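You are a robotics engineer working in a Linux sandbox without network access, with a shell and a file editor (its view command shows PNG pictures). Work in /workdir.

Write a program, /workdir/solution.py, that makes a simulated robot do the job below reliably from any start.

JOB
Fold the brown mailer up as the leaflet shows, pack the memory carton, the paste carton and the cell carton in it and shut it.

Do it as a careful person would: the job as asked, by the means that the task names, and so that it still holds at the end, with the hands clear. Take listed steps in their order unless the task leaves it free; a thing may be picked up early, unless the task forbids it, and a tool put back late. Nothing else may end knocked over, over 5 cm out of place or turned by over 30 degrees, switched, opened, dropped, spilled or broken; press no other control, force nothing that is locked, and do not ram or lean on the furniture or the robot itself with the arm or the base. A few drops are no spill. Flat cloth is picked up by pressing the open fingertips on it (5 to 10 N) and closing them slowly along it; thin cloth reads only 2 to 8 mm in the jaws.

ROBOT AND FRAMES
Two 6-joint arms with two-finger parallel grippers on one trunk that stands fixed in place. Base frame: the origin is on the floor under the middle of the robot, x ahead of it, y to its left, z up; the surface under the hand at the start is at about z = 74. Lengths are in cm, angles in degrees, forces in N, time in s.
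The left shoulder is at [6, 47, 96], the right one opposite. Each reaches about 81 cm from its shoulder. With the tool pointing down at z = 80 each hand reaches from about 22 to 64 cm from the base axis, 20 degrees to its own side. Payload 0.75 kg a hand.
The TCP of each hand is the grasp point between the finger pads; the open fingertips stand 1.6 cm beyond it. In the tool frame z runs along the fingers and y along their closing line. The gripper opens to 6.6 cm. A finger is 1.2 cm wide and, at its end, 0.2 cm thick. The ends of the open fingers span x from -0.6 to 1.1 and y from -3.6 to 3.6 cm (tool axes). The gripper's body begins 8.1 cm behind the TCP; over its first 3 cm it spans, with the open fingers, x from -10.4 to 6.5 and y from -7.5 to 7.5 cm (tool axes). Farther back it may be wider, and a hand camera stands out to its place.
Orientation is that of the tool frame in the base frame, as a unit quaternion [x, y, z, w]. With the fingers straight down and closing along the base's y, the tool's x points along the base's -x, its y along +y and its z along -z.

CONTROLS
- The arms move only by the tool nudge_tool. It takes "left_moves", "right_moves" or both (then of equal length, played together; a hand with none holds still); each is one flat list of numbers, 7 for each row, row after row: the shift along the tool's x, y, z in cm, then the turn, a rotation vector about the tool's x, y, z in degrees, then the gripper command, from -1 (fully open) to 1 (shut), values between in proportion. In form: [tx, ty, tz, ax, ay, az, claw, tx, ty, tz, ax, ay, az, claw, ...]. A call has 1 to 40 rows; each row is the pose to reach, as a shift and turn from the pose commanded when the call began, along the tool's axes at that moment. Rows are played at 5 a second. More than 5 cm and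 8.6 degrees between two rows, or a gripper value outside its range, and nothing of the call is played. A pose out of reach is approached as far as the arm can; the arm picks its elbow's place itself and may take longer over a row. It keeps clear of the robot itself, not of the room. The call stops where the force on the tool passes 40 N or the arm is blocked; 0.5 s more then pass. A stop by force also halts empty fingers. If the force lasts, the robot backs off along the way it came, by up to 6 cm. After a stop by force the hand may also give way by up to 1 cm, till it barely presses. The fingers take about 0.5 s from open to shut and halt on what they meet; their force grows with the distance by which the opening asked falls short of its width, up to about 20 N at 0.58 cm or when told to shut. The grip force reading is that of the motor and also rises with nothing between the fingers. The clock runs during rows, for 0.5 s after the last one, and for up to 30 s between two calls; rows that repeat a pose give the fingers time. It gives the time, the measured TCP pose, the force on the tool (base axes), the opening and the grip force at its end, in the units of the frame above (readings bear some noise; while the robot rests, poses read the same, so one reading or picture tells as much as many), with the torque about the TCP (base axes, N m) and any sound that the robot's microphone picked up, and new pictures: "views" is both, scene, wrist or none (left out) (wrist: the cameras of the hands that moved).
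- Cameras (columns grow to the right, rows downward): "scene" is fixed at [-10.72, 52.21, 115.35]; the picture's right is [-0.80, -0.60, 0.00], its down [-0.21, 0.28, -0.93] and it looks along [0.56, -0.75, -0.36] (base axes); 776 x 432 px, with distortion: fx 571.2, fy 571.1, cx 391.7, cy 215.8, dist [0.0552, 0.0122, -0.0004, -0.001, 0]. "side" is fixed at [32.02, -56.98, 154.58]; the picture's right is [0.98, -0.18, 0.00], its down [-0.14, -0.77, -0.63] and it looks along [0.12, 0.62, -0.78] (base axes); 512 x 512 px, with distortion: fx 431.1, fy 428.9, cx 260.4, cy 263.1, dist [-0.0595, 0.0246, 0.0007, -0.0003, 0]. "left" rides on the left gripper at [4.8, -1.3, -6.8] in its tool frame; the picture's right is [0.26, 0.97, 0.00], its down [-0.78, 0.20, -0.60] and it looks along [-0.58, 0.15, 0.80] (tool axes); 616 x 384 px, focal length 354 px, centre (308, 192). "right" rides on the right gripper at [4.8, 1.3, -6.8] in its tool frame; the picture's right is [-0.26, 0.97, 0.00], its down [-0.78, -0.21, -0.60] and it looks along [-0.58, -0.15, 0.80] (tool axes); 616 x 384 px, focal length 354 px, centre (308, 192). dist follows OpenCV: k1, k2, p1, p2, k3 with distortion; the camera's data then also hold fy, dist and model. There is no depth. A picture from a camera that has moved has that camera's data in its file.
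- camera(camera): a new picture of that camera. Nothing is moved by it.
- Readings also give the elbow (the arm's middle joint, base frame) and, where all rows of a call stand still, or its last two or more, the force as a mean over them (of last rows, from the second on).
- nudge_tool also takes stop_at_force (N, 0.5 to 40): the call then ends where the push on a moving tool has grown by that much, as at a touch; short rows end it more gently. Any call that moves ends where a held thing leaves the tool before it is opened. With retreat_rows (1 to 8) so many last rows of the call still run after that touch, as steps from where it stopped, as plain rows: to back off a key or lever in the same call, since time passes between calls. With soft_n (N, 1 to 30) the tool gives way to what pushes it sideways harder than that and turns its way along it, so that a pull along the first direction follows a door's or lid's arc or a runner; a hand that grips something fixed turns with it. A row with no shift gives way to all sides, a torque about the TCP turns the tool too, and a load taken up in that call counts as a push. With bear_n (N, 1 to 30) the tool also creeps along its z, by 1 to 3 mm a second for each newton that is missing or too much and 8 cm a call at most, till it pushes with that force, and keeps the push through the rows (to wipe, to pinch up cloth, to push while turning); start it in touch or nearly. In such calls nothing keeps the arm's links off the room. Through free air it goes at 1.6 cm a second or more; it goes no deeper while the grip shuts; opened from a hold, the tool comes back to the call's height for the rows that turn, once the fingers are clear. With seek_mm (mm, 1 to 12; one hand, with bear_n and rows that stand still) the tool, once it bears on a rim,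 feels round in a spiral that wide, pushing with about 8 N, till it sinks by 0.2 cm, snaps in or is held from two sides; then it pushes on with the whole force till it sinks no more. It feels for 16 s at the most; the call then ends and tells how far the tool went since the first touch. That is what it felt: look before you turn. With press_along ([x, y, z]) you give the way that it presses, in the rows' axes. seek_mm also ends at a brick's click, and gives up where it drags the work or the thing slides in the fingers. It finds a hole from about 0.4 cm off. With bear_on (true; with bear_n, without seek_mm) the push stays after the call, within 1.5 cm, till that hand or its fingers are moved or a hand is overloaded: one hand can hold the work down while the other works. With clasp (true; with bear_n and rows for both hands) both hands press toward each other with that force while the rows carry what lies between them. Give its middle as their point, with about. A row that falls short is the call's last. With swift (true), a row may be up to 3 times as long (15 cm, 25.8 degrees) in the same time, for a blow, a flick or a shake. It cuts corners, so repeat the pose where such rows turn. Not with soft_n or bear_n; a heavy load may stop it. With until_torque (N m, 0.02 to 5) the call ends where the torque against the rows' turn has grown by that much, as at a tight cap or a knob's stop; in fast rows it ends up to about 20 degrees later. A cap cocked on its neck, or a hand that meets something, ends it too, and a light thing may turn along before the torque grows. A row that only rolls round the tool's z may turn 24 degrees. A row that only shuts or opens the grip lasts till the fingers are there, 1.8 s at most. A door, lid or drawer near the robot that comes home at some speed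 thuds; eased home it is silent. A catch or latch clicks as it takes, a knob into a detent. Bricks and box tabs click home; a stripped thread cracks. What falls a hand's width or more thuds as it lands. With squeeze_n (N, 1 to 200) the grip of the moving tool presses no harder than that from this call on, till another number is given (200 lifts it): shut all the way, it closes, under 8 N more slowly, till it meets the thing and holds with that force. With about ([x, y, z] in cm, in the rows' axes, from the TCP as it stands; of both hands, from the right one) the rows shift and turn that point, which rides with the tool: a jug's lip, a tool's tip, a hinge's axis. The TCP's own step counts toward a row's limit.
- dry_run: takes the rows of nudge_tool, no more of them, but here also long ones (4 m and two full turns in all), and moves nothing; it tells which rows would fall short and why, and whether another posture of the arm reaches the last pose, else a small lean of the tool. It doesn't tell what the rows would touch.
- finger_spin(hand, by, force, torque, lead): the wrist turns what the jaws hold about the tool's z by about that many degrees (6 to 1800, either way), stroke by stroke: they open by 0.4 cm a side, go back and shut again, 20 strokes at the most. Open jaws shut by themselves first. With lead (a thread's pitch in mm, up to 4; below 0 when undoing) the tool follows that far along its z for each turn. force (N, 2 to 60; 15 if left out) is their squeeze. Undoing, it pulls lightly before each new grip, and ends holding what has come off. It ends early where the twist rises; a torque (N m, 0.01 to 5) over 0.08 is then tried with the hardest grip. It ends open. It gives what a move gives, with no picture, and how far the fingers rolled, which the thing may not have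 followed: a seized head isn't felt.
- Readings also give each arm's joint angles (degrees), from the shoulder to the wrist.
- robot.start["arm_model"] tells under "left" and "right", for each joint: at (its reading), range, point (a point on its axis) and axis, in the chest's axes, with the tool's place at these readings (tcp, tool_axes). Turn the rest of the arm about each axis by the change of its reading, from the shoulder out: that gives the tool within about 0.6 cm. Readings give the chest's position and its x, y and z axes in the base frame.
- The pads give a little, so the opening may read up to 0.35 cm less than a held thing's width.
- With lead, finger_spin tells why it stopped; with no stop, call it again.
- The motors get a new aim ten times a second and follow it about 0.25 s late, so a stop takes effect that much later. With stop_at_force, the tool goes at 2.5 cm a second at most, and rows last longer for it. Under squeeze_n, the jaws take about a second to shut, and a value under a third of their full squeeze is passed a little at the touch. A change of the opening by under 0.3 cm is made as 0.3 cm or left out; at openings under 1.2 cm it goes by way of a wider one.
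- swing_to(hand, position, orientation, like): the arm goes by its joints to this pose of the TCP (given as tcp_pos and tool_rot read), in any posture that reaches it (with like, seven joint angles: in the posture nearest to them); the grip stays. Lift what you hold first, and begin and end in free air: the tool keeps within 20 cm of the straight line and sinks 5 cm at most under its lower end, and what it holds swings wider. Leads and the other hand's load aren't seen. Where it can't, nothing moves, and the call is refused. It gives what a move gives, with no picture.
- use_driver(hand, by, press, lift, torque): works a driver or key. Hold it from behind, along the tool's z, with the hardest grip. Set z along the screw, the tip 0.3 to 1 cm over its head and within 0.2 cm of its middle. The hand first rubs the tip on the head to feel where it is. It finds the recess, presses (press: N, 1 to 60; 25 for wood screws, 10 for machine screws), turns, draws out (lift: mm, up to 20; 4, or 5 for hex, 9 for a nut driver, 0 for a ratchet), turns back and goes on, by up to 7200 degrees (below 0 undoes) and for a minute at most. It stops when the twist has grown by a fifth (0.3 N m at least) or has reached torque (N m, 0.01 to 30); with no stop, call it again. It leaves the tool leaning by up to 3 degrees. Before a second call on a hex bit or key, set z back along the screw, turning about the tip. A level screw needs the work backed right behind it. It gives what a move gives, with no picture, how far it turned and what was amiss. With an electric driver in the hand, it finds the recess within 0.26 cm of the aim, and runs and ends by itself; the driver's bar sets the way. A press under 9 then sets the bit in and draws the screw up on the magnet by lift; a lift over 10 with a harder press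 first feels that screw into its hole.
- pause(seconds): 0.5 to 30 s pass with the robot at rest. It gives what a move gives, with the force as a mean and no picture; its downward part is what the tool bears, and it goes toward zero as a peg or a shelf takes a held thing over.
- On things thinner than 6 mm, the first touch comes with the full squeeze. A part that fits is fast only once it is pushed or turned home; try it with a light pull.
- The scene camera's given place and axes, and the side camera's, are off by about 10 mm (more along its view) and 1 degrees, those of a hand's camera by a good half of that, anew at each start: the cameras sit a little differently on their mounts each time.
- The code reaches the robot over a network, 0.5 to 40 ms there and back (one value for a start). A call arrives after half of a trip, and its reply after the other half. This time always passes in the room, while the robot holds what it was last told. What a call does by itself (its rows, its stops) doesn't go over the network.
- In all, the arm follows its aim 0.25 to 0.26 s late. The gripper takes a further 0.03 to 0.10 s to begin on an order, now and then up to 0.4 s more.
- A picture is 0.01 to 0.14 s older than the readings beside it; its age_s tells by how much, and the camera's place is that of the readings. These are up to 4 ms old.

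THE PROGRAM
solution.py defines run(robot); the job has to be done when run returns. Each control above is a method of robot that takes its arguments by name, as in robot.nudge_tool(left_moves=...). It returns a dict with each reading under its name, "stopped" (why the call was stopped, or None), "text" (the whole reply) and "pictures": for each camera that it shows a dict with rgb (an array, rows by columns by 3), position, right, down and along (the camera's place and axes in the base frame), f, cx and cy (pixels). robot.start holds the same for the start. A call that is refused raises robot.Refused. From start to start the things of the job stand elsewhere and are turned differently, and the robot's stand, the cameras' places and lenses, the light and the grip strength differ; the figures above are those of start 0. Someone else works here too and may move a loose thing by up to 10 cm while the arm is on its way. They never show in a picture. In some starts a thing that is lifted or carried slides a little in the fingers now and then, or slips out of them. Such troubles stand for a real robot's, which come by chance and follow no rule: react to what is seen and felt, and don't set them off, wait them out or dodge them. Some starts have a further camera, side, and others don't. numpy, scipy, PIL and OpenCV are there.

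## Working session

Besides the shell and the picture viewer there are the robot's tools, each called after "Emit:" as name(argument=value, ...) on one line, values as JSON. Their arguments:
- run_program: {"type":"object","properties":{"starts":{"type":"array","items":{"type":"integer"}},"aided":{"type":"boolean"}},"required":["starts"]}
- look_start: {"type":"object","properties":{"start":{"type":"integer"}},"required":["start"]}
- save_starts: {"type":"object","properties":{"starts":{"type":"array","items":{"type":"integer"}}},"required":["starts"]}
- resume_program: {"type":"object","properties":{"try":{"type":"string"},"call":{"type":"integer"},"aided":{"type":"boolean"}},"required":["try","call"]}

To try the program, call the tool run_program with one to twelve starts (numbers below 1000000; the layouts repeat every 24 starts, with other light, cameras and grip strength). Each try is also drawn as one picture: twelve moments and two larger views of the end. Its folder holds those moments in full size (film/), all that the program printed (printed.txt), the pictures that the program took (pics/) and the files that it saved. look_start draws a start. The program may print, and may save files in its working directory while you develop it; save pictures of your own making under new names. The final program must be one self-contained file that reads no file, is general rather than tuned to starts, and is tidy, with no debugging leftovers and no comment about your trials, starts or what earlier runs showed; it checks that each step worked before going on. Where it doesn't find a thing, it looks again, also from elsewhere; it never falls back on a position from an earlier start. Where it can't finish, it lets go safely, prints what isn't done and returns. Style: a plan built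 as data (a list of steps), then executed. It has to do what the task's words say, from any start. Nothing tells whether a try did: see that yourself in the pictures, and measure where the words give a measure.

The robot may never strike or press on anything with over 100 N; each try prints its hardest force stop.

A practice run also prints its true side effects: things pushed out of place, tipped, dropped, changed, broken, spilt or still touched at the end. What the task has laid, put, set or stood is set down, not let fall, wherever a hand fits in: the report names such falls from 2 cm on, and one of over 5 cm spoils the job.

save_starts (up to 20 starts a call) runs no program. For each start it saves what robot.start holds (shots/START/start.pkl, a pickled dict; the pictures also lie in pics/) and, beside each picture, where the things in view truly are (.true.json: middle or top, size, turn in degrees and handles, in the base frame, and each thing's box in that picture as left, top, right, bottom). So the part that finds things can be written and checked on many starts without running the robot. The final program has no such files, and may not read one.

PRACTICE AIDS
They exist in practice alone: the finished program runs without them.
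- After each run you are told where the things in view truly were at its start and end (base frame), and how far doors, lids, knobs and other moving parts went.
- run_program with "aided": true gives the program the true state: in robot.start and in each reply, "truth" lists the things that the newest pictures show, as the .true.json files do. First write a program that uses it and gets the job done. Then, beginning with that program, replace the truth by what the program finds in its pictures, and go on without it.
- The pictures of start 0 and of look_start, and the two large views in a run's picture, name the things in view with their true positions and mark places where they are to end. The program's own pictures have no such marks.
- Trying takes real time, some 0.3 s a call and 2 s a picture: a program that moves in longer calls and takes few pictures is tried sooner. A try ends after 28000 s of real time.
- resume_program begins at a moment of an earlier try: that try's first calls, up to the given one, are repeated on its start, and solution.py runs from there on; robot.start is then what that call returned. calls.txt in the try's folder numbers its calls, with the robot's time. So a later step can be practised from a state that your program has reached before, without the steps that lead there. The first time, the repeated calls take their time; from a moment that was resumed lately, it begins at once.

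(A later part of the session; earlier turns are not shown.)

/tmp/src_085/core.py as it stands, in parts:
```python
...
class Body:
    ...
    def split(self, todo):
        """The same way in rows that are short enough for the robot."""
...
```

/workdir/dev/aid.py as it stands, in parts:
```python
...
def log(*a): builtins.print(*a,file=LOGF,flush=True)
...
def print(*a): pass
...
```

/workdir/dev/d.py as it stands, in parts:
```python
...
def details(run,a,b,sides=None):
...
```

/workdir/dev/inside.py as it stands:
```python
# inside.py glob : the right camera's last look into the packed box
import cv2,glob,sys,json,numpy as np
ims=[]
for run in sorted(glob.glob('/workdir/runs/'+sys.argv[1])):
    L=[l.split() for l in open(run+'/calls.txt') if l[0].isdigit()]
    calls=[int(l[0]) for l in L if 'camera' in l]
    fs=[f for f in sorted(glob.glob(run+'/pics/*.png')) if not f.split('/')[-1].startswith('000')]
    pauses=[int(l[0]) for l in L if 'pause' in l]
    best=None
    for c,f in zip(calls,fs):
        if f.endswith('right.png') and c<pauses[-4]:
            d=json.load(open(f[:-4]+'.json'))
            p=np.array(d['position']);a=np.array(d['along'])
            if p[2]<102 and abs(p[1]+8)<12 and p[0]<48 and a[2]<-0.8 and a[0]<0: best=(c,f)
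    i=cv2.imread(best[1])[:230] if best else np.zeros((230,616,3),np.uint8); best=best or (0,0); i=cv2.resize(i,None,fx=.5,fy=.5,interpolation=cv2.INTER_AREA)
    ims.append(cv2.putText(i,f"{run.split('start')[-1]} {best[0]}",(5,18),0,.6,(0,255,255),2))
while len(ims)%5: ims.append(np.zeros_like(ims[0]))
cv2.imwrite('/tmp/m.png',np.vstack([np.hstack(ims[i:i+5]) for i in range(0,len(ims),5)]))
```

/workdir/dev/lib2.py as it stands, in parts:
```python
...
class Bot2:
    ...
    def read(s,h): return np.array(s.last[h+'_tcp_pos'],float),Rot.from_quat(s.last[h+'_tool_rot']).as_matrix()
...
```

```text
truly, parts that move: brown mailer right back ear turns from 90 (shut) to 0 (open) degrees: 0 at the start, -21.8 to 151.4 on the way, 89.4 at the end; brown mailer right outer wall turns from 90 (shut) to 0 (open) degrees: -0 at the start, -0 to 90.4 on the way, 89.6 at the end; brown mailer right wall top turns from 90 (shut) to 0 (open) degrees: -0 at the start, -0 to 98 on the way, 92.7 at the end; brown mailer back wall turns from 90 (shut) to 0 (open) degrees: -0 at the start, -0 to 92.7 on the way, 91.2 at the end; brown mailer left inner wall turns from 90 (shut) to 0 (open) degrees: -0 at the start, -0.1 to 114.1 on the way, 86 at the end; brown mailer right inner wall turns from 90 (shut) to 0 (open) degrees: -0 at the start, -0 to 114 on the way, 86.7 at the end; brown mailer right lid wing turns from 90 (shut) to 0 (open) degrees: 0 at the start, -0.6 to 156.5 on the way, 92.5 at the end; brown mailer left wall top turns from 90 (shut) to 0 (open) degrees: -0 at the start, -0 to 98.2 on the way, 93.3 at the end
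Trouble with 'pack the cartons': the memory carton has been moved.
The mailer is folded, packed and shut.

start 294: the program ran to its end; ended at 1160 s after 641 calls; force stops 1, the hardest at 43 N; side effects: none; picture: runs/085_start294/film.png
truly, at the start (base frame, cm): brown mailer middle [37.9, -13.4, 74.1], turned -108.0 degrees; memory carton middle [40.0, 20.3, 74.8], turned 137.0 degrees; brown mailer inside top [38.3, -13.5, 74.3], turned -108.0 degrees; paste carton middle [57.8, 10.0, 74.9], turned 21.0 degrees; cell carton middle [49.0, 12.3, 74.8], turned 95.0 degrees; brown mailer front wall middle [30.1, -10.8, 74.1], turned to 0.0 degrees (shut 90.0, open 0.0); brown mailer left front ear middle [33.5, -0.6, 74.1], turned to -0.0 degrees (shut 90.0, open 0.0); brown mailer left inner wall middle [43.8, 4.6, 74.1], turned to -0.0 degrees (shut 90.0, open 0.0); brown mailer right front ear middle [26.9, -21.1, 74.1], turned to -0.0 degrees (shut 90.0, open 0.0); brown mailer left wall top middle [42.7, 1.4, 74.1], turned to -0.0 degrees (shut 90.0, open 0.0); brown mailer left outer wall middle [41.6, -1.9, 74.1], turned to -0.0 degrees (shut 90.0, open 0.0); brown mailer right outer wall middle [34.2, -24.8, 74.1], turned to -0.0 degrees (shut 90.0, open 0.0); brown mailer right wall top middle [33.2, -28.1, 74.1], turned to 0.0 degrees (shut 90.0, open 0.0); brown mailer back wall middle [45.8, -15.9, 74.1], turned to -0.0 degrees (shut 90.0, open 0.0); brown mailer right inner wall middle [32.1, -31.3, 74.1], turned to 0.0 degrees (shut 90.0, open 0.0); brown mailer right back ear middle [42.4, -26.1, 74.1], turned to 0.0 degrees (shut 90.0, open 0.0)
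truly, at the end (base frame, cm): brown mailer right wall top middle [41.0, -18.9, 80.4], turned to 91.6 degrees (shut 90.0, open 0.0); brown mailer left wall top middle [41.6, -1.8, 80.4], turned to 93.2 degrees (shut 90.0, open 0.0); brown mailer right outer wall middle [41.0, -19.2, 77.3], turned to 89.6 degrees (shut 90.0, open 0.0); brown mailer right lid wing middle [41.2, -17.8, 77.9], turned to 95.0 degrees (shut 90.0, open 0.0); brown mailer left outer wall middle [41.6, -1.5, 77.3], turned to 89.6 degrees (shut 90.0, open 0.0); brown mailer left inner wall middle [41.6, -2.2, 77.3], turned to 86.2 degrees (shut 90.0, open 0.0); brown mailer left lid wing middle [41.7, -2.8, 77.9], turned to 94.7 degrees (shut 90.0, open 0.0); brown mailer lid middle [41.3, -10.4, 80.2], turned to 91.5 degrees (shut 90.0, open 0.0); brown mailer front wall middle [36.1, -10.2, 77.3], turned to 89.3 degrees (shut 90.0, open 0.0); brown mailer tuck flap middle [36.4, -10.2, 77.2], turned to 88.1 degrees (shut 90.0, open 0.0); brown mailer back wall middle [46.4, -10.5, 77.3], turned to 91.2 degrees (shut 90.0, open 0.0); washing basket middle [40.0, -54.0, 75.7], turned -90.0 degrees; cloth tray middle [63.5, -57.0, 75.2], turned -90.0 degrees; leaflet middle [81.2, 7.3, 87.3], turned -89.0 degrees
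truly, parts that move: brown mailer front wall turns from 90 (shut) to 0 (open) degrees: 0 at the start, 0 to 139.6 on the way, 89.3 at the end; brown mailer left front ear turns from 90 (shut) to 0 (open) degrees: -0 at the start, -6.7 to 165.3 on the way, 89.5 at the end; brown mailer left inner wall turns from 90 (shut) to 0 (open) degrees: -0 at the start, -0.1 to 115.1 on the way, 86.2 at the end; brown mailer right front ear turns from 90 (shut) to 0 (open) degrees: -0 at the start, -7 to 158.4 on the way, 89.4 at the end; brown mailer left wall top turns from 90 (shut) to 0 (open) degrees: -0 at the start, -0 to 98.2 on the way, 93.2 at the end; brown mailer left outer wall turns from 90 (shut) to 0 (open) degrees: -0 at the start, -0.2 to 90.4 on the way, 89.6 at the end; brown mailer right outer wall turns from 90 (shut) to 0 (open) degrees: -0 at the start, -0 to 90.4 on the way, 89.6 at the end; brown mailer right wall top turns from 90 (shut) to 0 (open) degrees: 0 at the start, 0 to 95.6 on the way, 91.6 at the end
Trouble with 'roll the left side wall over': stopped in row 6 (left hand): the force on the tool passed its limit at 43 N (the readings are from after the stop); the commanded pose is now the measured one.
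The mailer is folded, packed and shut.

start 296: the program ran to its end; ended at 1143 s after 633 calls; force stops 1, the hardest at 40 N; side effects: none; picture: runs/085_start296/film.png
truly, at the start (base frame, cm): brown mailer middle [37.8, -13.6, 74.1], turned -85.0 degrees; memory carton middle [38.1, 17.9, 74.8], turned 6.0 degrees; brown mailer inside top [38.2, -13.5, 74.3], turned -85.0 degrees; paste carton middle [49.8, 16.1, 74.9], turned -78.0 degrees; cell carton middle [64.2, 16.3, 74.8], turned 175.0 degrees; brown mailer front wall middle [29.6, -14.3, 74.1], turned to 0.0 degrees (shut 90.0, open 0.0); brown mailer left front ear middle [28.8, -3.6, 74.1], turned to -0.0 degrees (shut 90.0, open 0.0); brown mailer left outer wall middle [36.8, -1.6, 74.1], turned to -0.0 degrees (shut 90.0, open 0.0); brown mailer left wall top middle [36.5, 1.9, 74.1], turned to -0.0 degrees (shut 90.0, open 0.0); brown mailer back wall middle [46.1, -12.8, 74.1], turned to -0.0 degrees (shut 90.0, open 0.0); brown mailer left back ear middle [45.0, -2.1, 74.1], turned to 0.0 degrees (shut 90.0, open 0.0); brown mailer right front ear middle [30.7, -25.0, 74.1], turned to -0.0 degrees (shut 90.0, open 0.0); brown mailer left inner wall middle [36.2, 5.2, 74.1], turned to -0.0 degrees (shut 90.0, open 0.0); brown mailer right outer wall middle [38.9, -25.5, 74.1], turned to -0.0 degrees (shut 90.0, open 0.0); brown mailer right back ear middle [46.9, -23.6, 74.1], turned to 0.0 degrees (shut 90.0, open 0.0); brown mailer right wall top middle [39.2, -29.0, 74.1], turned to 0.0 degrees (shut 90.0, open 0.0)
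truly, at the end (base frame, cm): brown mailer right wall top middle [40.5, -18.9, 80.4], turned to 92.7 degrees (shut 90.0, open 0.0); brown mailer left wall top middle [40.8, -1.9, 80.4], turned to 93.7 degrees (shut 90.0, open 0.0); brown mailer right outer wall middle [40.5, -19.3, 77.3], turned to 89.6 degrees (shut 90.0, open 0.0); brown mailer right lid wing middle [40.7, -18.0, 77.9], turned to 92.1 degrees (shut 90.0, open 0.0); brown mailer right inner wall middle [40.5, -18.6, 77.4], turned to 86.6 degrees (shut 90.0, open 0.0); brown mailer left outer wall middle [40.8, -1.6, 77.3], turned to 89.6 degrees (shut 90.0, open 0.0); brown mailer left inner wall middle [40.8, -2.3, 77.3], turned to 85.6 degrees (shut 90.0, open 0.0); brown mailer left lid wing middle [40.9, -2.9, 77.9], turned to 94.5 degrees (shut 90.0, open 0.0); brown mailer lid middle [40.7, -10.4, 80.2], turned to 91.5 degrees (shut 90.0, open 0.0); brown mailer front wall middle [35.5, -10.3, 77.3], turned to 89.2 degrees (shut 90.0, open 0.0); brown mailer tuck flap middle [35.8, -10.3, 77.2], turned to 88.1 degrees (shut 90.0, open 0.0); brown mailer back wall middle [45.7, -10.5, 77.3], turned to 91.1 degrees (shut 90.0, open 0.0); washing basket middle [40.0, -54.0, 75.7], turned -90.0 degrees; screen cloth middle [44.0, -56.5, 76.4], its own corners [[37.0, -47.5, 74.5], [35.1, -54.0, 74.5], [51.7, -60.8, 77.8], [50.2, -51.3, 76.7]], 29% lying open; cloth tray middle [63.5, -57.0, 75.2], turned -90.0 degrees
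truly, parts that move: brown mailer front wall turns from 90 (shut) to 0 (open) degrees: 0 at the start, 0 to 140.9 on the way, 89.2 at the end; brown mailer left front ear turns from 90 (shut) to 0 (open) degrees: -0 at the start, -9 to 166.2 on the way, 89.5 at the end; brown mailer left outer wall turns from 90 (shut) to 0 (open) degrees: -0 at the start, -0.2 to 90.4 on the way, 89.6 at the end; brown mailer left wall top turns from 90 (shut) to 0 (open) degrees: -0 at the start, -0 to 98.2 on the way, 93.7 at the end; brown mailer back wall turns from 90 (shut) to 0 (open) degrees: -0 at the start, -0 to 92.7 on the way, 91.1 at the end; brown mailer left back ear turns from 90 (shut) to 0 (open) degrees: 0 at the start, -20 to 149.5 on the way, 89.5 at the end; brown mailer right front ear turns from 90 (shut) to 0 (open) degrees: -0 at the start, -10.5 to 155.9 on the way, 89.4 at the end; brown mailer left inner wall turns from 90 (shut) to 0 (open) degrees: -0 at the start, -0.1 to 111.7 on the way, 85.6 at the end
Trouble with 'lift the right side': stopped in row 7 (right hand): the force on the tool passed its limit at 40 N (the readings are from after the stop); the commanded pose is now the measured one.
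Trouble with 'pack the cartons': the paste carton has been moved.
The mailer is folded, packed and shut.

start 298: the program ran to its end; ended at 1264 s after 683 calls; force stops 0; side effects: none; picture: runs/085_start298/film.png
truly, at the start (base frame, cm): brown mailer middle [46.0, -24.5, 74.1], turned -164.0 degrees; memory carton middle [61.0, 12.3, 74.8], turned -118.0 degrees; brown mailer inside top [46.1, -24.9, 74.3], turned -164.0 degrees; paste carton middle [46.4, 11.6, 74.9], turned -71.0 degrees; cell carton middle [47.5, 1.3, 74.8], turned 152.0 degrees; brown mailer right front ear middle [33.3, -19.7, 74.1], turned to -0.0 degrees (shut 90.0, open 0.0); brown mailer right outer wall middle [34.4, -27.9, 74.1], turned to -0.0 degrees (shut 90.0, open 0.0); brown mailer front wall middle [43.6, -16.6, 74.1], turned to 0.0 degrees (shut 90.0, open 0.0); brown mailer right wall top middle [31.1, -28.9, 74.1], turned to -0.0 degrees (shut 90.0, open 0.0); brown mailer right inner wall middle [27.8, -29.8, 74.1], turned to -0.0 degrees (shut 90.0, open 0.0); brown mailer right back ear middle [38.0, -35.4, 74.1], turned to 0.0 degrees (shut 90.0, open 0.0); brown mailer left front ear middle [54.0, -13.6, 74.1], turned to -0.0 degrees (shut 90.0, open 0.0); brown mailer back wall middle [48.3, -32.5, 74.1], turned to -0.0 degrees (shut 90.0, open 0.0); brown mailer left outer wall middle [57.5, -21.1, 74.1], turned to -0.0 degrees (shut 90.0, open 0.0); brown mailer right lid wing middle [41.0, -43.1, 74.1], turned to 0.0 degrees (shut 90.0, open 0.0); brown mailer left wall top middle [60.8, -20.1, 74.1], turned to -0.0 degrees (shut 90.0, open 0.0)
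truly, at the end (base frame, cm): brown mailer right wall top middle [41.4, -18.9, 80.4], turned to 92.3 degrees (shut 90.0, open 0.0); brown mailer left wall top middle [40.8, -1.9, 80.4], turned to 93.2 degrees (shut 90.0, open 0.0); brown mailer right outer wall middle [41.4, -19.3, 77.3], turned to 89.6 degrees (shut 90.0, open 0.0); brown mailer right lid wing middle [41.5, -18.0, 77.9], turned to 92.1 degrees (shut 90.0, open 0.0); brown mailer right inner wall middle [41.3, -18.6, 77.4], turned to 87.0 degrees (shut 90.0, open 0.0); brown mailer left outer wall middle [40.8, -1.6, 77.3], turned to 89.6 degrees (shut 90.0, open 0.0); brown mailer left inner wall middle [40.8, -2.3, 77.3], turned to 86.1 degrees (shut 90.0, open 0.0); brown mailer left lid wing middle [41.0, -2.9, 77.9], turned to 95.2 degrees (shut 90.0, open 0.0); brown mailer lid middle [41.1, -10.4, 80.2], turned to 91.5 degrees (shut 90.0, open 0.0); brown mailer front wall middle [35.9, -10.6, 77.3], turned to 89.2 degrees (shut 90.0, open 0.0); brown mailer tuck flap middle [36.2, -10.6, 77.2], turned to 88.1 degrees (shut 90.0, open 0.0); brown mailer back wall middle [46.2, -10.3, 77.3], turned to 91.1 degrees (shut 90.0, open 0.0); washing basket middle [45.0, -64.0, 75.7], turned -90.0 degrees; screen cloth middle [49.0, -66.5, 76.4], its own corners [[41.9, -57.5, 74.5], [40.0, -64.0, 74.5], [56.7, -70.8, 77.8], [55.2, -61.3, 76.7]], 29% lying open
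truly, parts that move: brown mailer right front ear turns from 90 (shut) to 0 (open) degrees: -0 at the start, -12.5 to 157.3 on the way, 89.4 at the end; brown mailer right outer wall turns from 90 (shut) to 0 (open) degrees: -0 at the start, -0 to 90.4 on the way, 89.6 at the end; brown mailer front wall turns from 90 (shut) to 0 (open) degrees: 0 at the start, 0 to 141.6 on the way, 89.2 at the end; brown mailer right wall top turns from 90 (shut) to 0 (open) degrees: -0 at the start, -0 to 97.6 on the way, 92.3 at the end; brown mailer right inner wall turns from 90 (shut) to 0 (open) degrees: -0 at the start, -0 to 112.8 on the way, 87 at the end; brown mailer right back ear turns from 90 (shut) to 0 (open) degrees: 0 at the start, -21.4 to 149.9 on the way, 89.4 at the end; brown mailer left front ear turns from 90 (shut) to 0 (open) degrees: -0 at the start, -10.6 to 168.5 on the way, 89.7 at the end; brown mailer back wall turns from 90 (shut) to 0 (open) degrees: -0 at the start, -0 to 92.7 on the way, 91.1 at the end
The mailer is folded, packed and shut.

start 300: the program ran to its end; ended at 1138 s after 612 calls; force stops 0; side effects: none; picture: runs/085_start300/film.png
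truly, at the start (base frame, cm): brown mailer middle [41.9, -22.3, 74.1], turned -95.0 degrees; memory carton middle [41.4, 11.7, 74.8], turned -48.0 degrees; brown mailer inside top [42.3, -22.4, 74.3], turned -95.0 degrees; paste carton middle [55.4, 4.1, 74.9], turned 132.0 degrees; cell carton middle [51.9, 14.2, 74.8], turned 36.0 degrees; brown mailer front wall middle [33.7, -21.6, 74.1], turned to 0.0 degrees (shut 90.0, open 0.0); brown mailer left front ear middle [34.8, -10.9, 74.1], turned to -0.0 degrees (shut 90.0, open 0.0); brown mailer left outer wall middle [43.0, -10.4, 74.1], turned to -0.0 degrees (shut 90.0, open 0.0); brown mailer right front ear middle [32.8, -32.3, 74.1], turned to -0.0 degrees (shut 90.0, open 0.0); brown mailer back wall middle [50.2, -23.1, 74.1], turned to -0.0 degrees (shut 90.0, open 0.0); brown mailer left wall top middle [43.3, -6.9, 74.1], turned to -0.0 degrees (shut 90.0, open 0.0); brown mailer right outer wall middle [40.8, -34.3, 74.1], turned to -0.0 degrees (shut 90.0, open 0.0); brown mailer left back ear middle [51.0, -12.4, 74.1], turned to 0.0 degrees (shut 90.0, open 0.0); brown mailer left inner wall middle [43.6, -3.5, 74.1], turned to -0.0 degrees (shut 90.0, open 0.0); brown mailer right wall top middle [40.5, -37.8, 74.1], turned to -0.0 degrees (shut 90.0, open 0.0); brown mailer right back ear middle [49.1, -33.8, 74.1], turned to 0.0 degrees (shut 90.0, open 0.0)
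truly, at the end (base frame, cm): brown mailer right wall top middle [39.8, -19.1, 80.4], turned to 92.2 degrees (shut 90.0, open 0.0); brown mailer left wall top middle [40.2, -2.1, 80.4], turned to 93.3 degrees (shut 90.0, open 0.0); brown mailer right outer wall middle [39.8, -19.4, 77.3], turned to 89.6 degrees (shut 90.0, open 0.0); brown mailer right lid wing middle [40.0, -18.1, 77.9], turned to 93.7 degrees (shut 90.0, open 0.0); brown mailer right inner wall middle [39.8, -18.7, 77.4], turned to 87.2 degrees (shut 90.0, open 0.0); brown mailer left outer wall middle [40.2, -1.7, 77.3], turned to 89.6 degrees (shut 90.0, open 0.0); brown mailer left inner wall middle [40.2, -2.5, 77.3], turned to 86.0 degrees (shut 90.0, open 0.0); brown mailer left lid wing middle [40.4, -3.1, 77.9], turned to 95.1 degrees (shut 90.0, open 0.0); brown mailer lid middle [40.1, -10.6, 80.2], turned to 91.5 degrees (shut 90.0, open 0.0); brown mailer front wall middle [34.8, -10.5, 77.3], turned to 89.3 degrees (shut 90.0, open 0.0); brown mailer tuck flap middle [35.1, -10.5, 77.2], turned to 88.1 degrees (shut 90.0, open 0.0); brown mailer back wall middle [45.1, -10.7, 77.3], turned to 91.1 degrees (shut 90.0, open 0.0); washing basket middle [40.0, -64.0, 75.7], turned -90.0 degrees; screen cloth middle [44.0, -66.5, 76.4], its own corners [[37.0, -57.5, 74.5], [35.1, -64.0, 74.5], [51.7, -70.8, 77.8], [50.3, -61.3, 76.7]], 29% lying open
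truly, parts that move: brown mailer front wall turns from 90 (shut) to 0 (open) degrees: 0 at the start, 0 to 139.9 on the way, 89.3 at the end; brown mailer left front ear turns from 90 (shut) to 0 (open) degrees: -0 at the start, -7.5 to 164.9 on the way, 89.5 at the end; brown mailer left outer wall turns from 90 (shut) to 0 (open) degrees: -0 at the start, -0.2 to 90.4 on the way, 89.6 at the end; brown mailer right front ear turns from 90 (shut) to 0 (open) degrees: -0 at the start, -7.7 to 158.3 on the way, 89.4 at the end; brown mailer back wall turns from 90 (shut) to 0 (open) degrees: -0 at the start, -0 to 92.7 on the way, 91.1 at the end; brown mailer left wall top turns from 90 (shut) to 0 (open) degrees: -0 at the start, -0 to 98.3 on the way, 93.3 at the end; brown mailer right outer wall turns from 90 (shut) to 0 (open) degrees: -0 at the start, -0 to 90.4 on the way, 89.6 at the end; brown mailer left back ear turns from 90 (shut) to 0 (open) degrees: 0 at the start, -20.8 to 150.1 on the way, 89.5 at the end
The mailer is folded, packed and shut.

start 302: the program ran to its end; ended at 1184 s after 613 calls; force stops 0; side effects: none; picture: runs/085_start302/film.png
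truly, at the start (base frame, cm): brown mailer middle [36.5, -20.7, 74.1], turned -107.0 degrees; memory carton middle [55.8, 7.4, 74.8], turned -156.0 degrees; brown mailer inside top [36.9, -20.8, 74.3], turned -107.0 degrees; paste carton middle [32.6, 12.8, 74.9], turned -129.0 degrees; cell carton middle [44.5, 12.0, 74.8], turned 44.0 degrees; brown mailer left inner wall middle [42.0, -2.6, 74.1], turned to -0.0 degrees (shut 90.0, open 0.0); brown mailer left wall top middle [41.0, -5.9, 74.1], turned to -0.0 degrees (shut 90.0, open 0.0); brown mailer left front ear middle [31.8, -8.0, 74.1], turned to -0.0 degrees (shut 90.0, open 0.0); brown mailer left outer wall middle [40.0, -9.2, 74.1], turned to -0.0 degrees (shut 90.0, open 0.0); brown mailer front wall middle [28.6, -18.3, 74.1], turned to 0.0 degrees (shut 90.0, open 0.0); brown mailer back wall middle [44.5, -23.1, 74.1], turned to -0.0 degrees (shut 90.0, open 0.0); brown mailer right front ear middle [25.6, -28.6, 74.1], turned to -0.0 degrees (shut 90.0, open 0.0); brown mailer left back ear middle [47.4, -12.7, 74.1], turned to 0.0 degrees (shut 90.0, open 0.0); brown mailer right outer wall middle [33.0, -32.2, 74.1], turned to -0.0 degrees (shut 90.0, open 0.0); brown mailer right wall top middle [32.0, -35.5, 74.1], turned to -0.0 degrees (shut 90.0, open 0.0); brown mailer right back ear middle [41.2, -33.3, 74.1], turned to 0.0 degrees (shut 90.0, open 0.0)
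truly, at the end (base frame, cm): brown mailer right wall top middle [40.7, -18.4, 80.4], turned to 92.0 degrees (shut 90.0, open 0.0); brown mailer left wall top middle [41.0, -1.3, 80.4], turned to 93.2 degrees (shut 90.0, open 0.0); brown mailer right outer wall middle [40.7, -18.7, 77.3], turned to 89.6 degrees (shut 90.0, open 0.0); brown mailer right lid wing middle [40.9, -17.4, 77.9], turned to 94.1 degrees (shut 90.0, open 0.0); brown mailer right inner wall middle [40.7, -18.0, 77.4], turned to 87.3 degrees (shut 90.0, open 0.0); brown mailer left outer wall middle [41.0, -1.0, 77.3], turned to 89.6 degrees (shut 90.0, open 0.0); brown mailer left lid wing middle [41.1, -2.3, 77.9], turned to 93.3 degrees (shut 90.0, open 0.0); brown mailer left inner wall middle [40.9, -1.7, 77.3], turned to 86.1 degrees (shut 90.0, open 0.0); brown mailer lid middle [40.9, -9.8, 80.2], turned to 91.5 degrees (shut 90.0, open 0.0); brown mailer front wall middle [35.6, -9.8, 77.3], turned to 89.2 degrees (shut 90.0, open 0.0); brown mailer tuck flap middle [35.9, -9.8, 77.2], turned to 88.1 degrees (shut 90.0, open 0.0); brown mailer back wall middle [45.9, -9.9, 77.3], turned to 91.1 degrees (shut 90.0, open 0.0); washing basket middle [40.0, -64.0, 75.7], turned -90.0 degrees; screen cloth middle [44.0, -66.5, 76.4], its own corners [[36.9, -57.5, 74.5], [35.0, -64.0, 74.5], [51.7, -70.8, 77.8], [50.2, -61.3, 76.7]], 29% lying open
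truly, parts that move: brown mailer left inner wall turns from 90 (shut) to 0 (open) degrees: -0 at the start, -0.1 to 118.9 on the way, 86.1 at the end; brown mailer left wall top turns from 90 (shut) to 0 (open) degrees: -0 at the start, -0 to 95.3 on the way, 93.2 at the end; brown mailer left front ear turns from 90 (shut) to 0 (open) degrees: -0 at the start, -11.8 to 166.8 on the way, 89.5 at the end; brown mailer left outer wall turns from 90 (shut) to 0 (open) degrees: -0 at the start, -0.2 to 90.4 on the way, 89.6 at the end; brown mailer front wall turns from 90 (shut) to 0 (open) degrees: 0 at the start, 0 to 142.2 on the way, 89.2 at the end; brown mailer back wall turns from 90 (shut) to 0 (open) degrees: -0 at the start, -0.1 to 92.7 on the way, 91.1 at the end; brown mailer right front ear turns from 90 (shut) to 0 (open) degrees: -0 at the start, -13.8 to 156 on the way, 89.4 at the end; brown mailer left back ear turns from 90 (shut) to 0 (open) degrees: 0 at the start, -23.3 to 150.9 on the way, 89.5 at the end
The mailer is folded, packed and shut.

start 304: the program ran to its end; ended at 588 s after 338 calls; force stops 0; side effects: none; picture: runs/085_start304/film.png
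truly, at the start (base frame, cm): brown mailer middle [45.2, -9.4, 74.1], turned 149.0 degrees; memory carton middle [37.0, 24.3, 74.8], turned -66.0 degrees; brown mailer inside top [45.0, -9.7, 74.3], turned 149.0 degrees; paste carton middle [32.1, 13.5, 74.9], turned 53.0 degrees; cell carton middle [57.6, 15.1, 74.8], turned 92.0 degrees; brown mailer right back ear middle [31.8, -10.7, 74.1], turned to 0.0 degrees (shut 90.0, open 0.0); brown mailer right lid wing middle [28.1, -18.2, 74.1], turned to 0.0 degrees (shut 90.0, open 0.0); brown mailer right front ear middle [40.3, 3.2, 74.1], turned to -0.0 degrees (shut 90.0, open 0.0); brown mailer right wall top middle [32.0, -1.3, 74.1], turned to -0.0 degrees (shut 90.0, open 0.0); brown mailer right outer wall middle [35.0, -3.1, 74.1], turned to -0.0 degrees (shut 90.0, open 0.0); brown mailer right inner wall middle [29.1, 0.5, 74.1], turned to -0.0 degrees (shut 90.0, open 0.0); brown mailer back wall middle [40.9, -16.5, 74.1], turned to -0.0 degrees (shut 90.0, open 0.0); brown mailer lid middle [36.6, -23.4, 74.1], turned to -0.0 degrees (shut 90.0, open 0.0); brown mailer tuck flap middle [32.6, -30.0, 74.1], turned to 0.0 degrees (shut 90.0, open 0.0); brown mailer front wall middle [49.5, -2.3, 74.1], turned to 0.0 degrees (shut 90.0, open 0.0); brown mailer left lid wing middle [45.2, -28.6, 74.1], turned to 0.0 degrees (shut 90.0, open 0.0)
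truly, at the end (base frame, cm): brown mailer middle [41.8, -10.9, 74.1], turned -88.0 degrees; memory carton middle [37.0, 24.3, 74.8], turned -66.0 degrees; brown mailer inside top [42.2, -10.8, 74.3], turned -88.0 degrees; paste carton middle [28.0, 13.6, 74.9], turned 91.0 degrees; cell carton middle [57.6, 15.1, 74.8], turned 92.0 degrees; brown mailer left inner wall middle [41.2, 8.0, 74.2], turned to -0.0 degrees (shut 90.0, open 0.0); brown mailer right inner wall middle [42.4, -29.7, 74.3], turned to 1.0 degrees (shut 90.0, open 0.0); brown mailer left lid wing middle [51.4, -0.5, 84.3], turned to 0.4 degrees (shut 90.0, open 0.0); brown mailer right lid wing middle [52.1, -20.5, 84.3], turned to 0.1 degrees (shut 90.0, open 0.0); brown mailer right front ear middle [38.8, -19.3, 77.4], turned to 94.0 degrees (shut 90.0, open 0.0); brown mailer right wall top middle [42.3, -26.3, 74.2], turned to 0.9 degrees (shut 90.0, open 0.0); brown mailer left wall top middle [41.3, 4.6, 74.2], turned to 0.9 degrees (shut 90.0, open 0.0); brown mailer left front ear middle [38.3, -2.8, 77.4], turned to 98.6 degrees (shut 90.0, open 0.0); brown mailer right outer wall middle [42.2, -22.9, 74.2], turned to 0.2 degrees (shut 90.0, open 0.0); brown mailer right back ear middle [46.5, -19.2, 77.8], turned to 89.0 degrees (shut 90.0, open 0.0); brown mailer left outer wall middle [41.4, 1.1, 74.2], turned to 0.2 degrees (shut 90.0, open 0.0)
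truly, parts that move: brown mailer right back ear turns from 90 (shut) to 0 (open) degrees: 0 at the start, -20.9 to 150.5 on the way, 89 at the end; brown mailer right lid wing turns from 90 (shut) to 0 (open) degrees: 0 at the start, -0.1 to 0.5 on the way, 0.1 at the end; brown mailer right front ear turns from 90 (shut) to 0 (open) degrees: -0 at the start, -9.2 to 158.4 on the way, 94 at the end; brown mailer right wall top turns from 90 (shut) to 0 (open) degrees: -0 at the start, -0 to 1.3 on the way, 0.9 at the end; brown mailer right outer wall turns from 90 (shut) to 0 (open) degrees: -0 at the start, -0 to 0.6 on the way, 0.2 at the end; brown mailer right inner wall turns from 90 (shut) to 0 (open) degrees: -0 at the start, -0 to 1.3 on the way, 1 at the end; brown mailer back wall turns from 90 (shut) to 0 (open) degrees: -0 at the start, -0 to 85.5 on the way, 64.5 at the end; brown mailer lid turns from 90 (shut) to 0 (open) degrees: -0 at the start, -0 to 11.2 on the way, 0.1 at the end
Not done: press the right side wall home; press the left side wall home; pack the cartons; bend the right wing in; bend the left wing in; bend the tuck; shut the lid; press the lid home

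start 307: the program ran to its end; ended at 1195 s after 634 calls; force stops 0; side effects: none; picture: runs/085_start307/film.png
truly, at the start (base frame, cm): brown mailer middle [51.7, -24.3, 74.1], turned 143.0 degrees; memory carton middle [53.3, 5.1, 74.8], turned -64.0 degrees; brown mailer inside top [51.5, -24.7, 74.3], turned 143.0 degrees; paste carton middle [38.9, 13.2, 74.9], turned -138.0 degrees; cell carton middle [30.6, 5.0, 74.8], turned 108.0 degrees; brown mailer right back ear middle [38.2, -24.4, 74.1], turned to 0.0 degrees (shut 90.0, open 0.0); brown mailer right wall top middle [39.3, -15.1, 74.1], turned to -0.0 degrees (shut 90.0, open 0.0); brown mailer right outer wall middle [42.1, -17.2, 74.1], turned to -0.0 degrees (shut 90.0, open 0.0); brown mailer right lid wing middle [33.9, -31.5, 74.1], turned to 0.0 degrees (shut 90.0, open 0.0); brown mailer right inner wall middle [36.6, -13.0, 74.1], turned to -0.0 degrees (shut 90.0, open 0.0); brown mailer back wall middle [46.7, -31.0, 74.1], turned to -0.0 degrees (shut 90.0, open 0.0); brown mailer lid middle [41.9, -37.5, 74.1], turned to -0.0 degrees (shut 90.0, open 0.0); brown mailer right front ear middle [48.0, -11.4, 74.1], turned to -0.0 degrees (shut 90.0, open 0.0); brown mailer tuck flap middle [37.2, -43.7, 74.1], turned to -0.0 degrees (shut 90.0, open 0.0); brown mailer front wall middle [56.6, -17.7, 74.1], turned to 0.0 degrees (shut 90.0, open 0.0); brown mailer left back ear middle [55.4, -37.3, 74.1], turned to 0.0 degrees (shut 90.0, open 0.0)
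truly, at the end (base frame, cm): brown mailer right wall top middle [41.7, -18.4, 80.4], turned to 93.0 degrees (shut 90.0, open 0.0); brown mailer left wall top middle [42.7, -1.4, 80.4], turned to 93.4 degrees (shut 90.0, open 0.0); brown mailer right outer wall middle [41.6, -18.7, 77.3], turned to 89.6 degrees (shut 90.0, open 0.0); brown mailer right inner wall middle [41.7, -18.0, 77.3], turned to 86.3 degrees (shut 90.0, open 0.0); brown mailer right lid wing middle [41.9, -17.4, 77.9], turned to 94.6 degrees (shut 90.0, open 0.0); brown mailer left outer wall middle [42.7, -1.1, 77.3], turned to 89.6 degrees (shut 90.0, open 0.0); brown mailer left lid wing middle [42.7, -2.4, 77.9], turned to 93.4 degrees (shut 90.0, open 0.0); brown mailer left inner wall middle [42.6, -1.8, 77.3], turned to 86.0 degrees (shut 90.0, open 0.0); brown mailer lid middle [42.2, -9.9, 80.2], turned to 91.5 degrees (shut 90.0, open 0.0); brown mailer front wall middle [37.0, -9.6, 77.3], turned to 89.3 degrees (shut 90.0, open 0.0); brown mailer tuck flap middle [37.3, -9.6, 77.2], turned to 88.1 degrees (shut 90.0, open 0.0); brown mailer back wall middle [47.2, -10.2, 77.3], turned to 91.1 degrees (shut 90.0, open 0.0); washing basket middle [40.0, -64.0, 75.7], turned -90.0 degrees; screen cloth middle [44.0, -66.5, 76.4], its own corners [[37.0, -57.5, 74.5], [35.1, -64.0, 74.5], [51.7, -70.8, 77.8], [50.3, -61.3, 76.7]], 29% lying open
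truly, parts that move: brown mailer right back ear turns from 90 (shut) to 0 (open) degrees: 0 at the start, -19.9 to 149.3 on the way, 89.4 at the end; brown mailer right wall top turns from 90 (shut) to 0 (open) degrees: -0 at the start, -0.1 to 96.9 on the way, 93 at the end; brown mailer right outer wall turns from 90 (shut) to 0 (open) degrees: -0 at the start, -0 to 90.4 on the way, 89.6 at the end; brown mailer right lid wing turns from 90 (shut) to 0 (open) degrees: 0 at the start, -0.1 to 159.8 on the way, 94.6 at the end; brown mailer right inner wall turns from 90 (shut) to 0 (open) degrees: -0 at the start, -0 to 113.4 on the way, 86.3 at the end; brown mailer back wall turns from 90 (shut) to 0 (open) degrees: -0 at the start, -0 to 92.7 on the way, 91.1 at the end; brown mailer lid turns from 90 (shut) to 0 (open) degrees: -0 at the start, -5.5 to 91.5 on the way, 91.5 at the end; brown mailer right front ear turns from 90 (shut) to 0 (open) degrees: -0 at the start, -9.9 to 152.6 on the way, 89.4 at the end
The mailer is folded, packed and shut.
```

```bash
cd /workdir; sed -n 215,300p src/fold.py; sed -n 285,340p runs/085_start304/calls.txt | awk '{printf "%s:%s:%s ", $1,$2,substr($4,1,3)}'
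```

```text
        self.approach(fork(start, y=17 if low else 12, gap=2).raised(4))
        flattened = {self.own("back ear"): (0,)} if top > 100 else {}
        self.expect({"back wall": (86, 72, 58, 43, 28), "lid": (0, 20), **flattened})
        self.move(fork(start, y=15 if low else 11, gap=2), fork(start, gap=2), fork(start))
        self.move(*(fork(angle, min((angle - start) / 20, np.interp(angle, (90, 114, 140), (1.5, 2.8, 4))))
                    for angle in np.linspace(start, top, 2 + int((top - start) / 7))), step=2)
        self.body.wait(seconds)
        self.move(*(fork(angle, (angle - 83) / 25, low=True) for angle in np.linspace(top, 83, 2 + (top - 83) // 9)),
                  fork(83, gap=2, low=True), fork(83, y=16, gap=2, low=True))
        self.withdraw()

    def sweep_front(self, top=143, seconds=10):
        """The shut fingers push the front wall over from outside."""
        def pose(angle, force=0.0, gap=0.0):
            x, z = ((6.22 * cos(angle) + 0.45, 6.22 * sin(angle) - 1.3) if angle <= 90 else
                    (4.9 * cos(angle) + 0.45 * sin(angle), 4.9 * sin(angle) - 0.35 * cos(angle)))
            return self.pose((-WALL_X - x - gap, -5, CARD / 2 + z), aim(0, 22, 180),
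                             push=force * vec(sin(angle), 0, cos(angle)))

        start = self.bench.folds["front wall"]
        self.approach(pose(start, gap=1).raised(7))
        self.expect({"front wall": (84, 65, 46, 28), self.own("front ear"): (0,)})
        self.move(pose(start, gap=1))
        self.move(*(pose(angle, min(4, (angle - start) / 9)) for angle in np.linspace(start, top, 12)))
        self.body.wait(seconds)
        self.move(*(pose(angle, (angle - 85) / 17) for angle in np.linspace(top, 85, 5)[1:]),
                  pose(78, gap=1), pose(78, gap=1).raised(9))
        self.withdraw()

    def fold_ear(self, end):
        """The shut fingers lead an ear in about its crease. At the back they begin low, since the
        wall gives way, and the gripper has to be in front of the lid's wing before it goes in."""
        sign, back = ENDS[end], end == "back"
        hinge = 5.3 + 2.5 * cos(self.bench.folds[f"{end} wall"])

        def pose(angle, force=0.0, gap=0.55, out=0.0):
            radius, z, tilt, azimuth = (np.interp(angle, (20, 42, 75), values) for values in (
                (3.7, 3.4, 3.1), (1.9, 2, 3.3), (54, 55, 60), (-86, -78, -72)))
            x = np.interp(angle, (60, 130), (hinge, 6.4))
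            if not back:
                x, radius, z, tilt, azimuth = hinge, np.interp(angle, (42, 75), (2.8, 3.1)), 3.5, 61, -90
            y = EAR_Y + out + radius * cos(angle) + 0.3 * sin(angle)
            return self.pose((sign * (x - radius * sin(angle) + gap * cos(angle)), y, z),
                             aim(azimuth, tilt, azimuth - 90), push=-force * vec(sign * cos(angle), sin(angle), 0))

        self.approach(pose(0, gap=2.4, out=3.5).raised(5))
        self.expect({self.own(f"{end} ear"): (92, 65, 35, 5), f"{end} wall": (70, 85) if back else (88,)})
        self.move(pose(0, gap=2.4, out=3).raised(0.5), pose(0, gap=2.2), step=2)
        self.move(pose(0, 2.5), pose(20, 2.5), pose(42, 2.5), step=1.2, dwell=1)
        self.move(*(pose(angle, 2) for angle in np.linspace(58, 162 if back else 138, 7)), step=1.2)
        self.body.wait(8)
        self.move(*map(pose, (135, 120, 105, 85, 70)), pose(70).backed(6), pose(70).backed(7).raised(6), step=1.2)
        self.withdraw()

    def lift_side(self):
        """A finger pad takes the flat side's outer edge and lifts it by friction."""
        def pose(y, z, inward=0.0, down=0.0):
            return self.pose((-2.5, y, z), aim(-90, 20, 180), 3, 1, (0, -inward, -down))

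        def arc(angle, force=0.0, out=0.0):
            radius = np.interp(angle, (0, 3, 6, 10, 15, 22, 30, 60), (12.98, 12.96, 12.9, 12.75, 12.5, 12.2, 12, 11.8))
            return pose(SIDE_Y + radius * cos(angle) + out, 0.1 + radius * sin(angle),
                        force * cos(angle), force * sin(angle) / 2)

        self.approach(pose(EDGE_Y + 1.2, 6))
        self.expect({self.own("outer wall"): (32, 16, 0)})
        self.touch(pose(EDGE_Y + 1.2, 0.1), 2)
        self.move(pose(EDGE_Y + 1, 0.1, 1.5, 2), pose(EDGE_Y, 0.1, 1.5, 2), pose(EDGE_Y, 0.1, 4, 2), step=0.3, dwell=1)
        self.move(*(arc(angle, 4) for angle in (1, 3, 6, 10, 15, 22, 30, 41, 52, 63, 74)), dwell=5)
        self.move(arc(59, out=1.2), arc(44, out=2.5), arc(29, out=3.7), arc(29, out=3.7).raised(4))
        self.withdraw()

    def roll_pose(self, lean, outer, top, inner, force=2.5, gap=0.0):
        """One fingertip on the inner wall's back; the other comes to lie outside the outer wall."""
        angle = outer + top + inner
        along = np.interp(angle, (55, 140, 200, 235), (3.2, 3.2, 4, 4.2))
        y, z, _ = (vec(SIDE_Y, CARD / 2, 0) + (TOP_Y - SIDE_Y) * heading(outer)
                   + (INNER_Y - TOP_Y) * heading(outer + top) + along * heading(angle)
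                   + (CARD / 2 + 0.26 * max(sin(angle), 0) + gap) * heading(angle - 90))
        tilt = np.interp(angle, (55, 120, 200, 250), (45, 32, 14, 0))
        axes = rot_y(np.interp(angle, (55, 150), (0, -lean))) @ aim(-90, tilt, 180)
        return self.pose((-0.7, y, max(z, CARD)), axes, np.interp(angle, (125, 170, 195, 225), (0, 6, 6, 4.4)), -1,
                         force * vec(0, -sin(angle), cos(angle)))

    def pinch_pose(self, lean, y, z, tilt, width, force=0.0, shut=True):
        """Jaws round the rolled side wall, given by the fingertip that is inside the box."""
285:491.9:cam 286:492.0:cam 287:492.0:cam 288:497.6:nud 289:499.1:nud 290:501.1:nud 291:503.0:nud 292:511.5:pau 293:515.4:nud 294:518.1:nud 295:518.1:cam 296:518.2:cam 297:518.2:cam 298:518.2:cam 299:529.1:nud 300:530.0:nud 301:531.7:nud 302:534.1:nud 303:537.8:nud 304:539.9:nud 305:542.3:nud 306:542.3:cam 307:542.3:cam 308:542.3:cam 309:542.4:cam 310:548.5:nud 311:549.4:nud 312:551.1:nud 313:553.0:nud 314:556.7:nud 315:558.9:nud 316:561.2:nud 317:561.2:cam 318:561.2:cam 319:561.2:cam 320:561.3:cam 321:566.1:nud 322:567.0:nud 323:568.8:nud 324:570.7:nud 325:574.4:nud 326:576.5:nud 327:578.9:nud 328:578.9:cam 329:578.9:cam 330:578.9:cam 331:578.9:cam 332:582.9:nud 333:585.4:nud 334:587.6:nud 335:587.6:cam 336:587.6:cam 337:587.6:cam 338:587.7:cam 
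```

```bash
cd /workdir && python3 dev/inside.py '085*'
```

```text
(no output)
```

View /tmp/m.png

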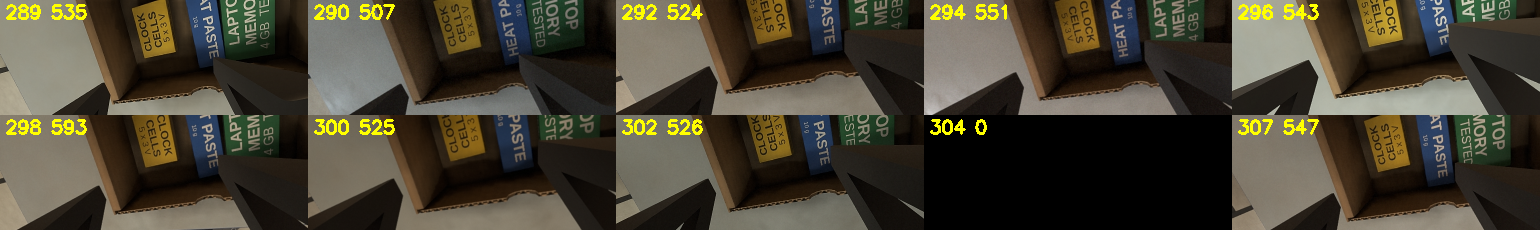

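```bash
cd /workdir && ls runs/085_start304/film; python3 dev/pc.py 085_start304 4 0.62 295-298 306-309 328-331; cat > dev/liftf.py <<'E'
# liftf.py glob : the lift_side strokes
exec(open('/workdir/dev/d.py').read().split("if __name__")[0])
import glob,io,contextlib
for run in sorted(glob.glob('/workdir/runs/'+sys.argv[1])):
    name=run.split('/')[-1]
    if not os.path.exists(run+'/states.pkl'): continue
    marks=[(int(l.split()[0][1:]),l) for l in open(run+'/log.txt') if l[0]=='#']
    for (a,l),(b,_) in zip(marks,marks[1:]):
        if f'lift the {sys.argv[2]} side' not in l: continue
        f=io.StringIO()
        with contextlib.redirect_stdout(f): details(name,a+1,b)
        L=f.getvalue().split('\n')
        def s(x):
            p=x.split('|')[-1].split();return p[2 if sys.argv[2]=='left' else 3]+p[4]+' '.join(p[5:8])
        import re
        print(name[:3],name[9:],*(s(x) for x in L[2:5] if '|' in x),re.findall(sys.argv[2][0].upper()+r'OW=\d+',f.getvalue())[1:])
E
export OMP_NUM_THREADS=1; python3 dev/d.py 078_start240 $(grep "lift the right side" runs/078_start240/log.txt | head -1 | tr -d '#' | awk '{print $1+1,$1+8}')
```

```text
00_0s.png
01_78s.png
02_107s.png
03_155s.png
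04_205s.png
05_277s.png
06_339s.png
07_394s.png
08_446s.png
09_492s.png
10_542s.png
11_588s.png
#319 M42.0,-9.3,-3 FW=88 LFE=97 RFE=95 BW=64 LBE=90 RBE=90 |r6 w3.0 [-2.7,-20.1,7.1] [-2.7,-22.9,6.0] F[2,-1,4] 
#320 M42.0,-9.3,-3 |r2 w3.0 [-2.8,-20.2,2.8] [-2.9,-23.0,1.8] F[1,1,4] 
#321 M42.0,-9.3,-3 |r6 w3.0 [-2.8,-20.3,1.0] [-2.8,-23.1,0.0] F[-1,-1,8] 
#322 M42.0,-9.2,-3 |r7 w3.2 [-2.8,-18.7,1.2] [-2.9,-21.7,0.1] F[-5,-10,4] 
#323 M42.0,-9.1,-3 ROW=66 RWT=11 RIW=8 |r16 w3.0 [-2.9,-9.2,12.4] [-3.0,-12.0,11.4] F[-7,-6,-1] 
#324 M42.0,-9.1,-3 ROW=30 RWT=4 RIW=3 |r8 w3.0 [-2.5,-20.3,11.0] [-2.5,-23.1,10.0] F[0,1,-7] 
#325 M42.0,-9.1,-3 |r10 w6.6 [-5.8,-19.7,19.4] [-1.4,-23.9,17.0] F[2,0,-6] 
```

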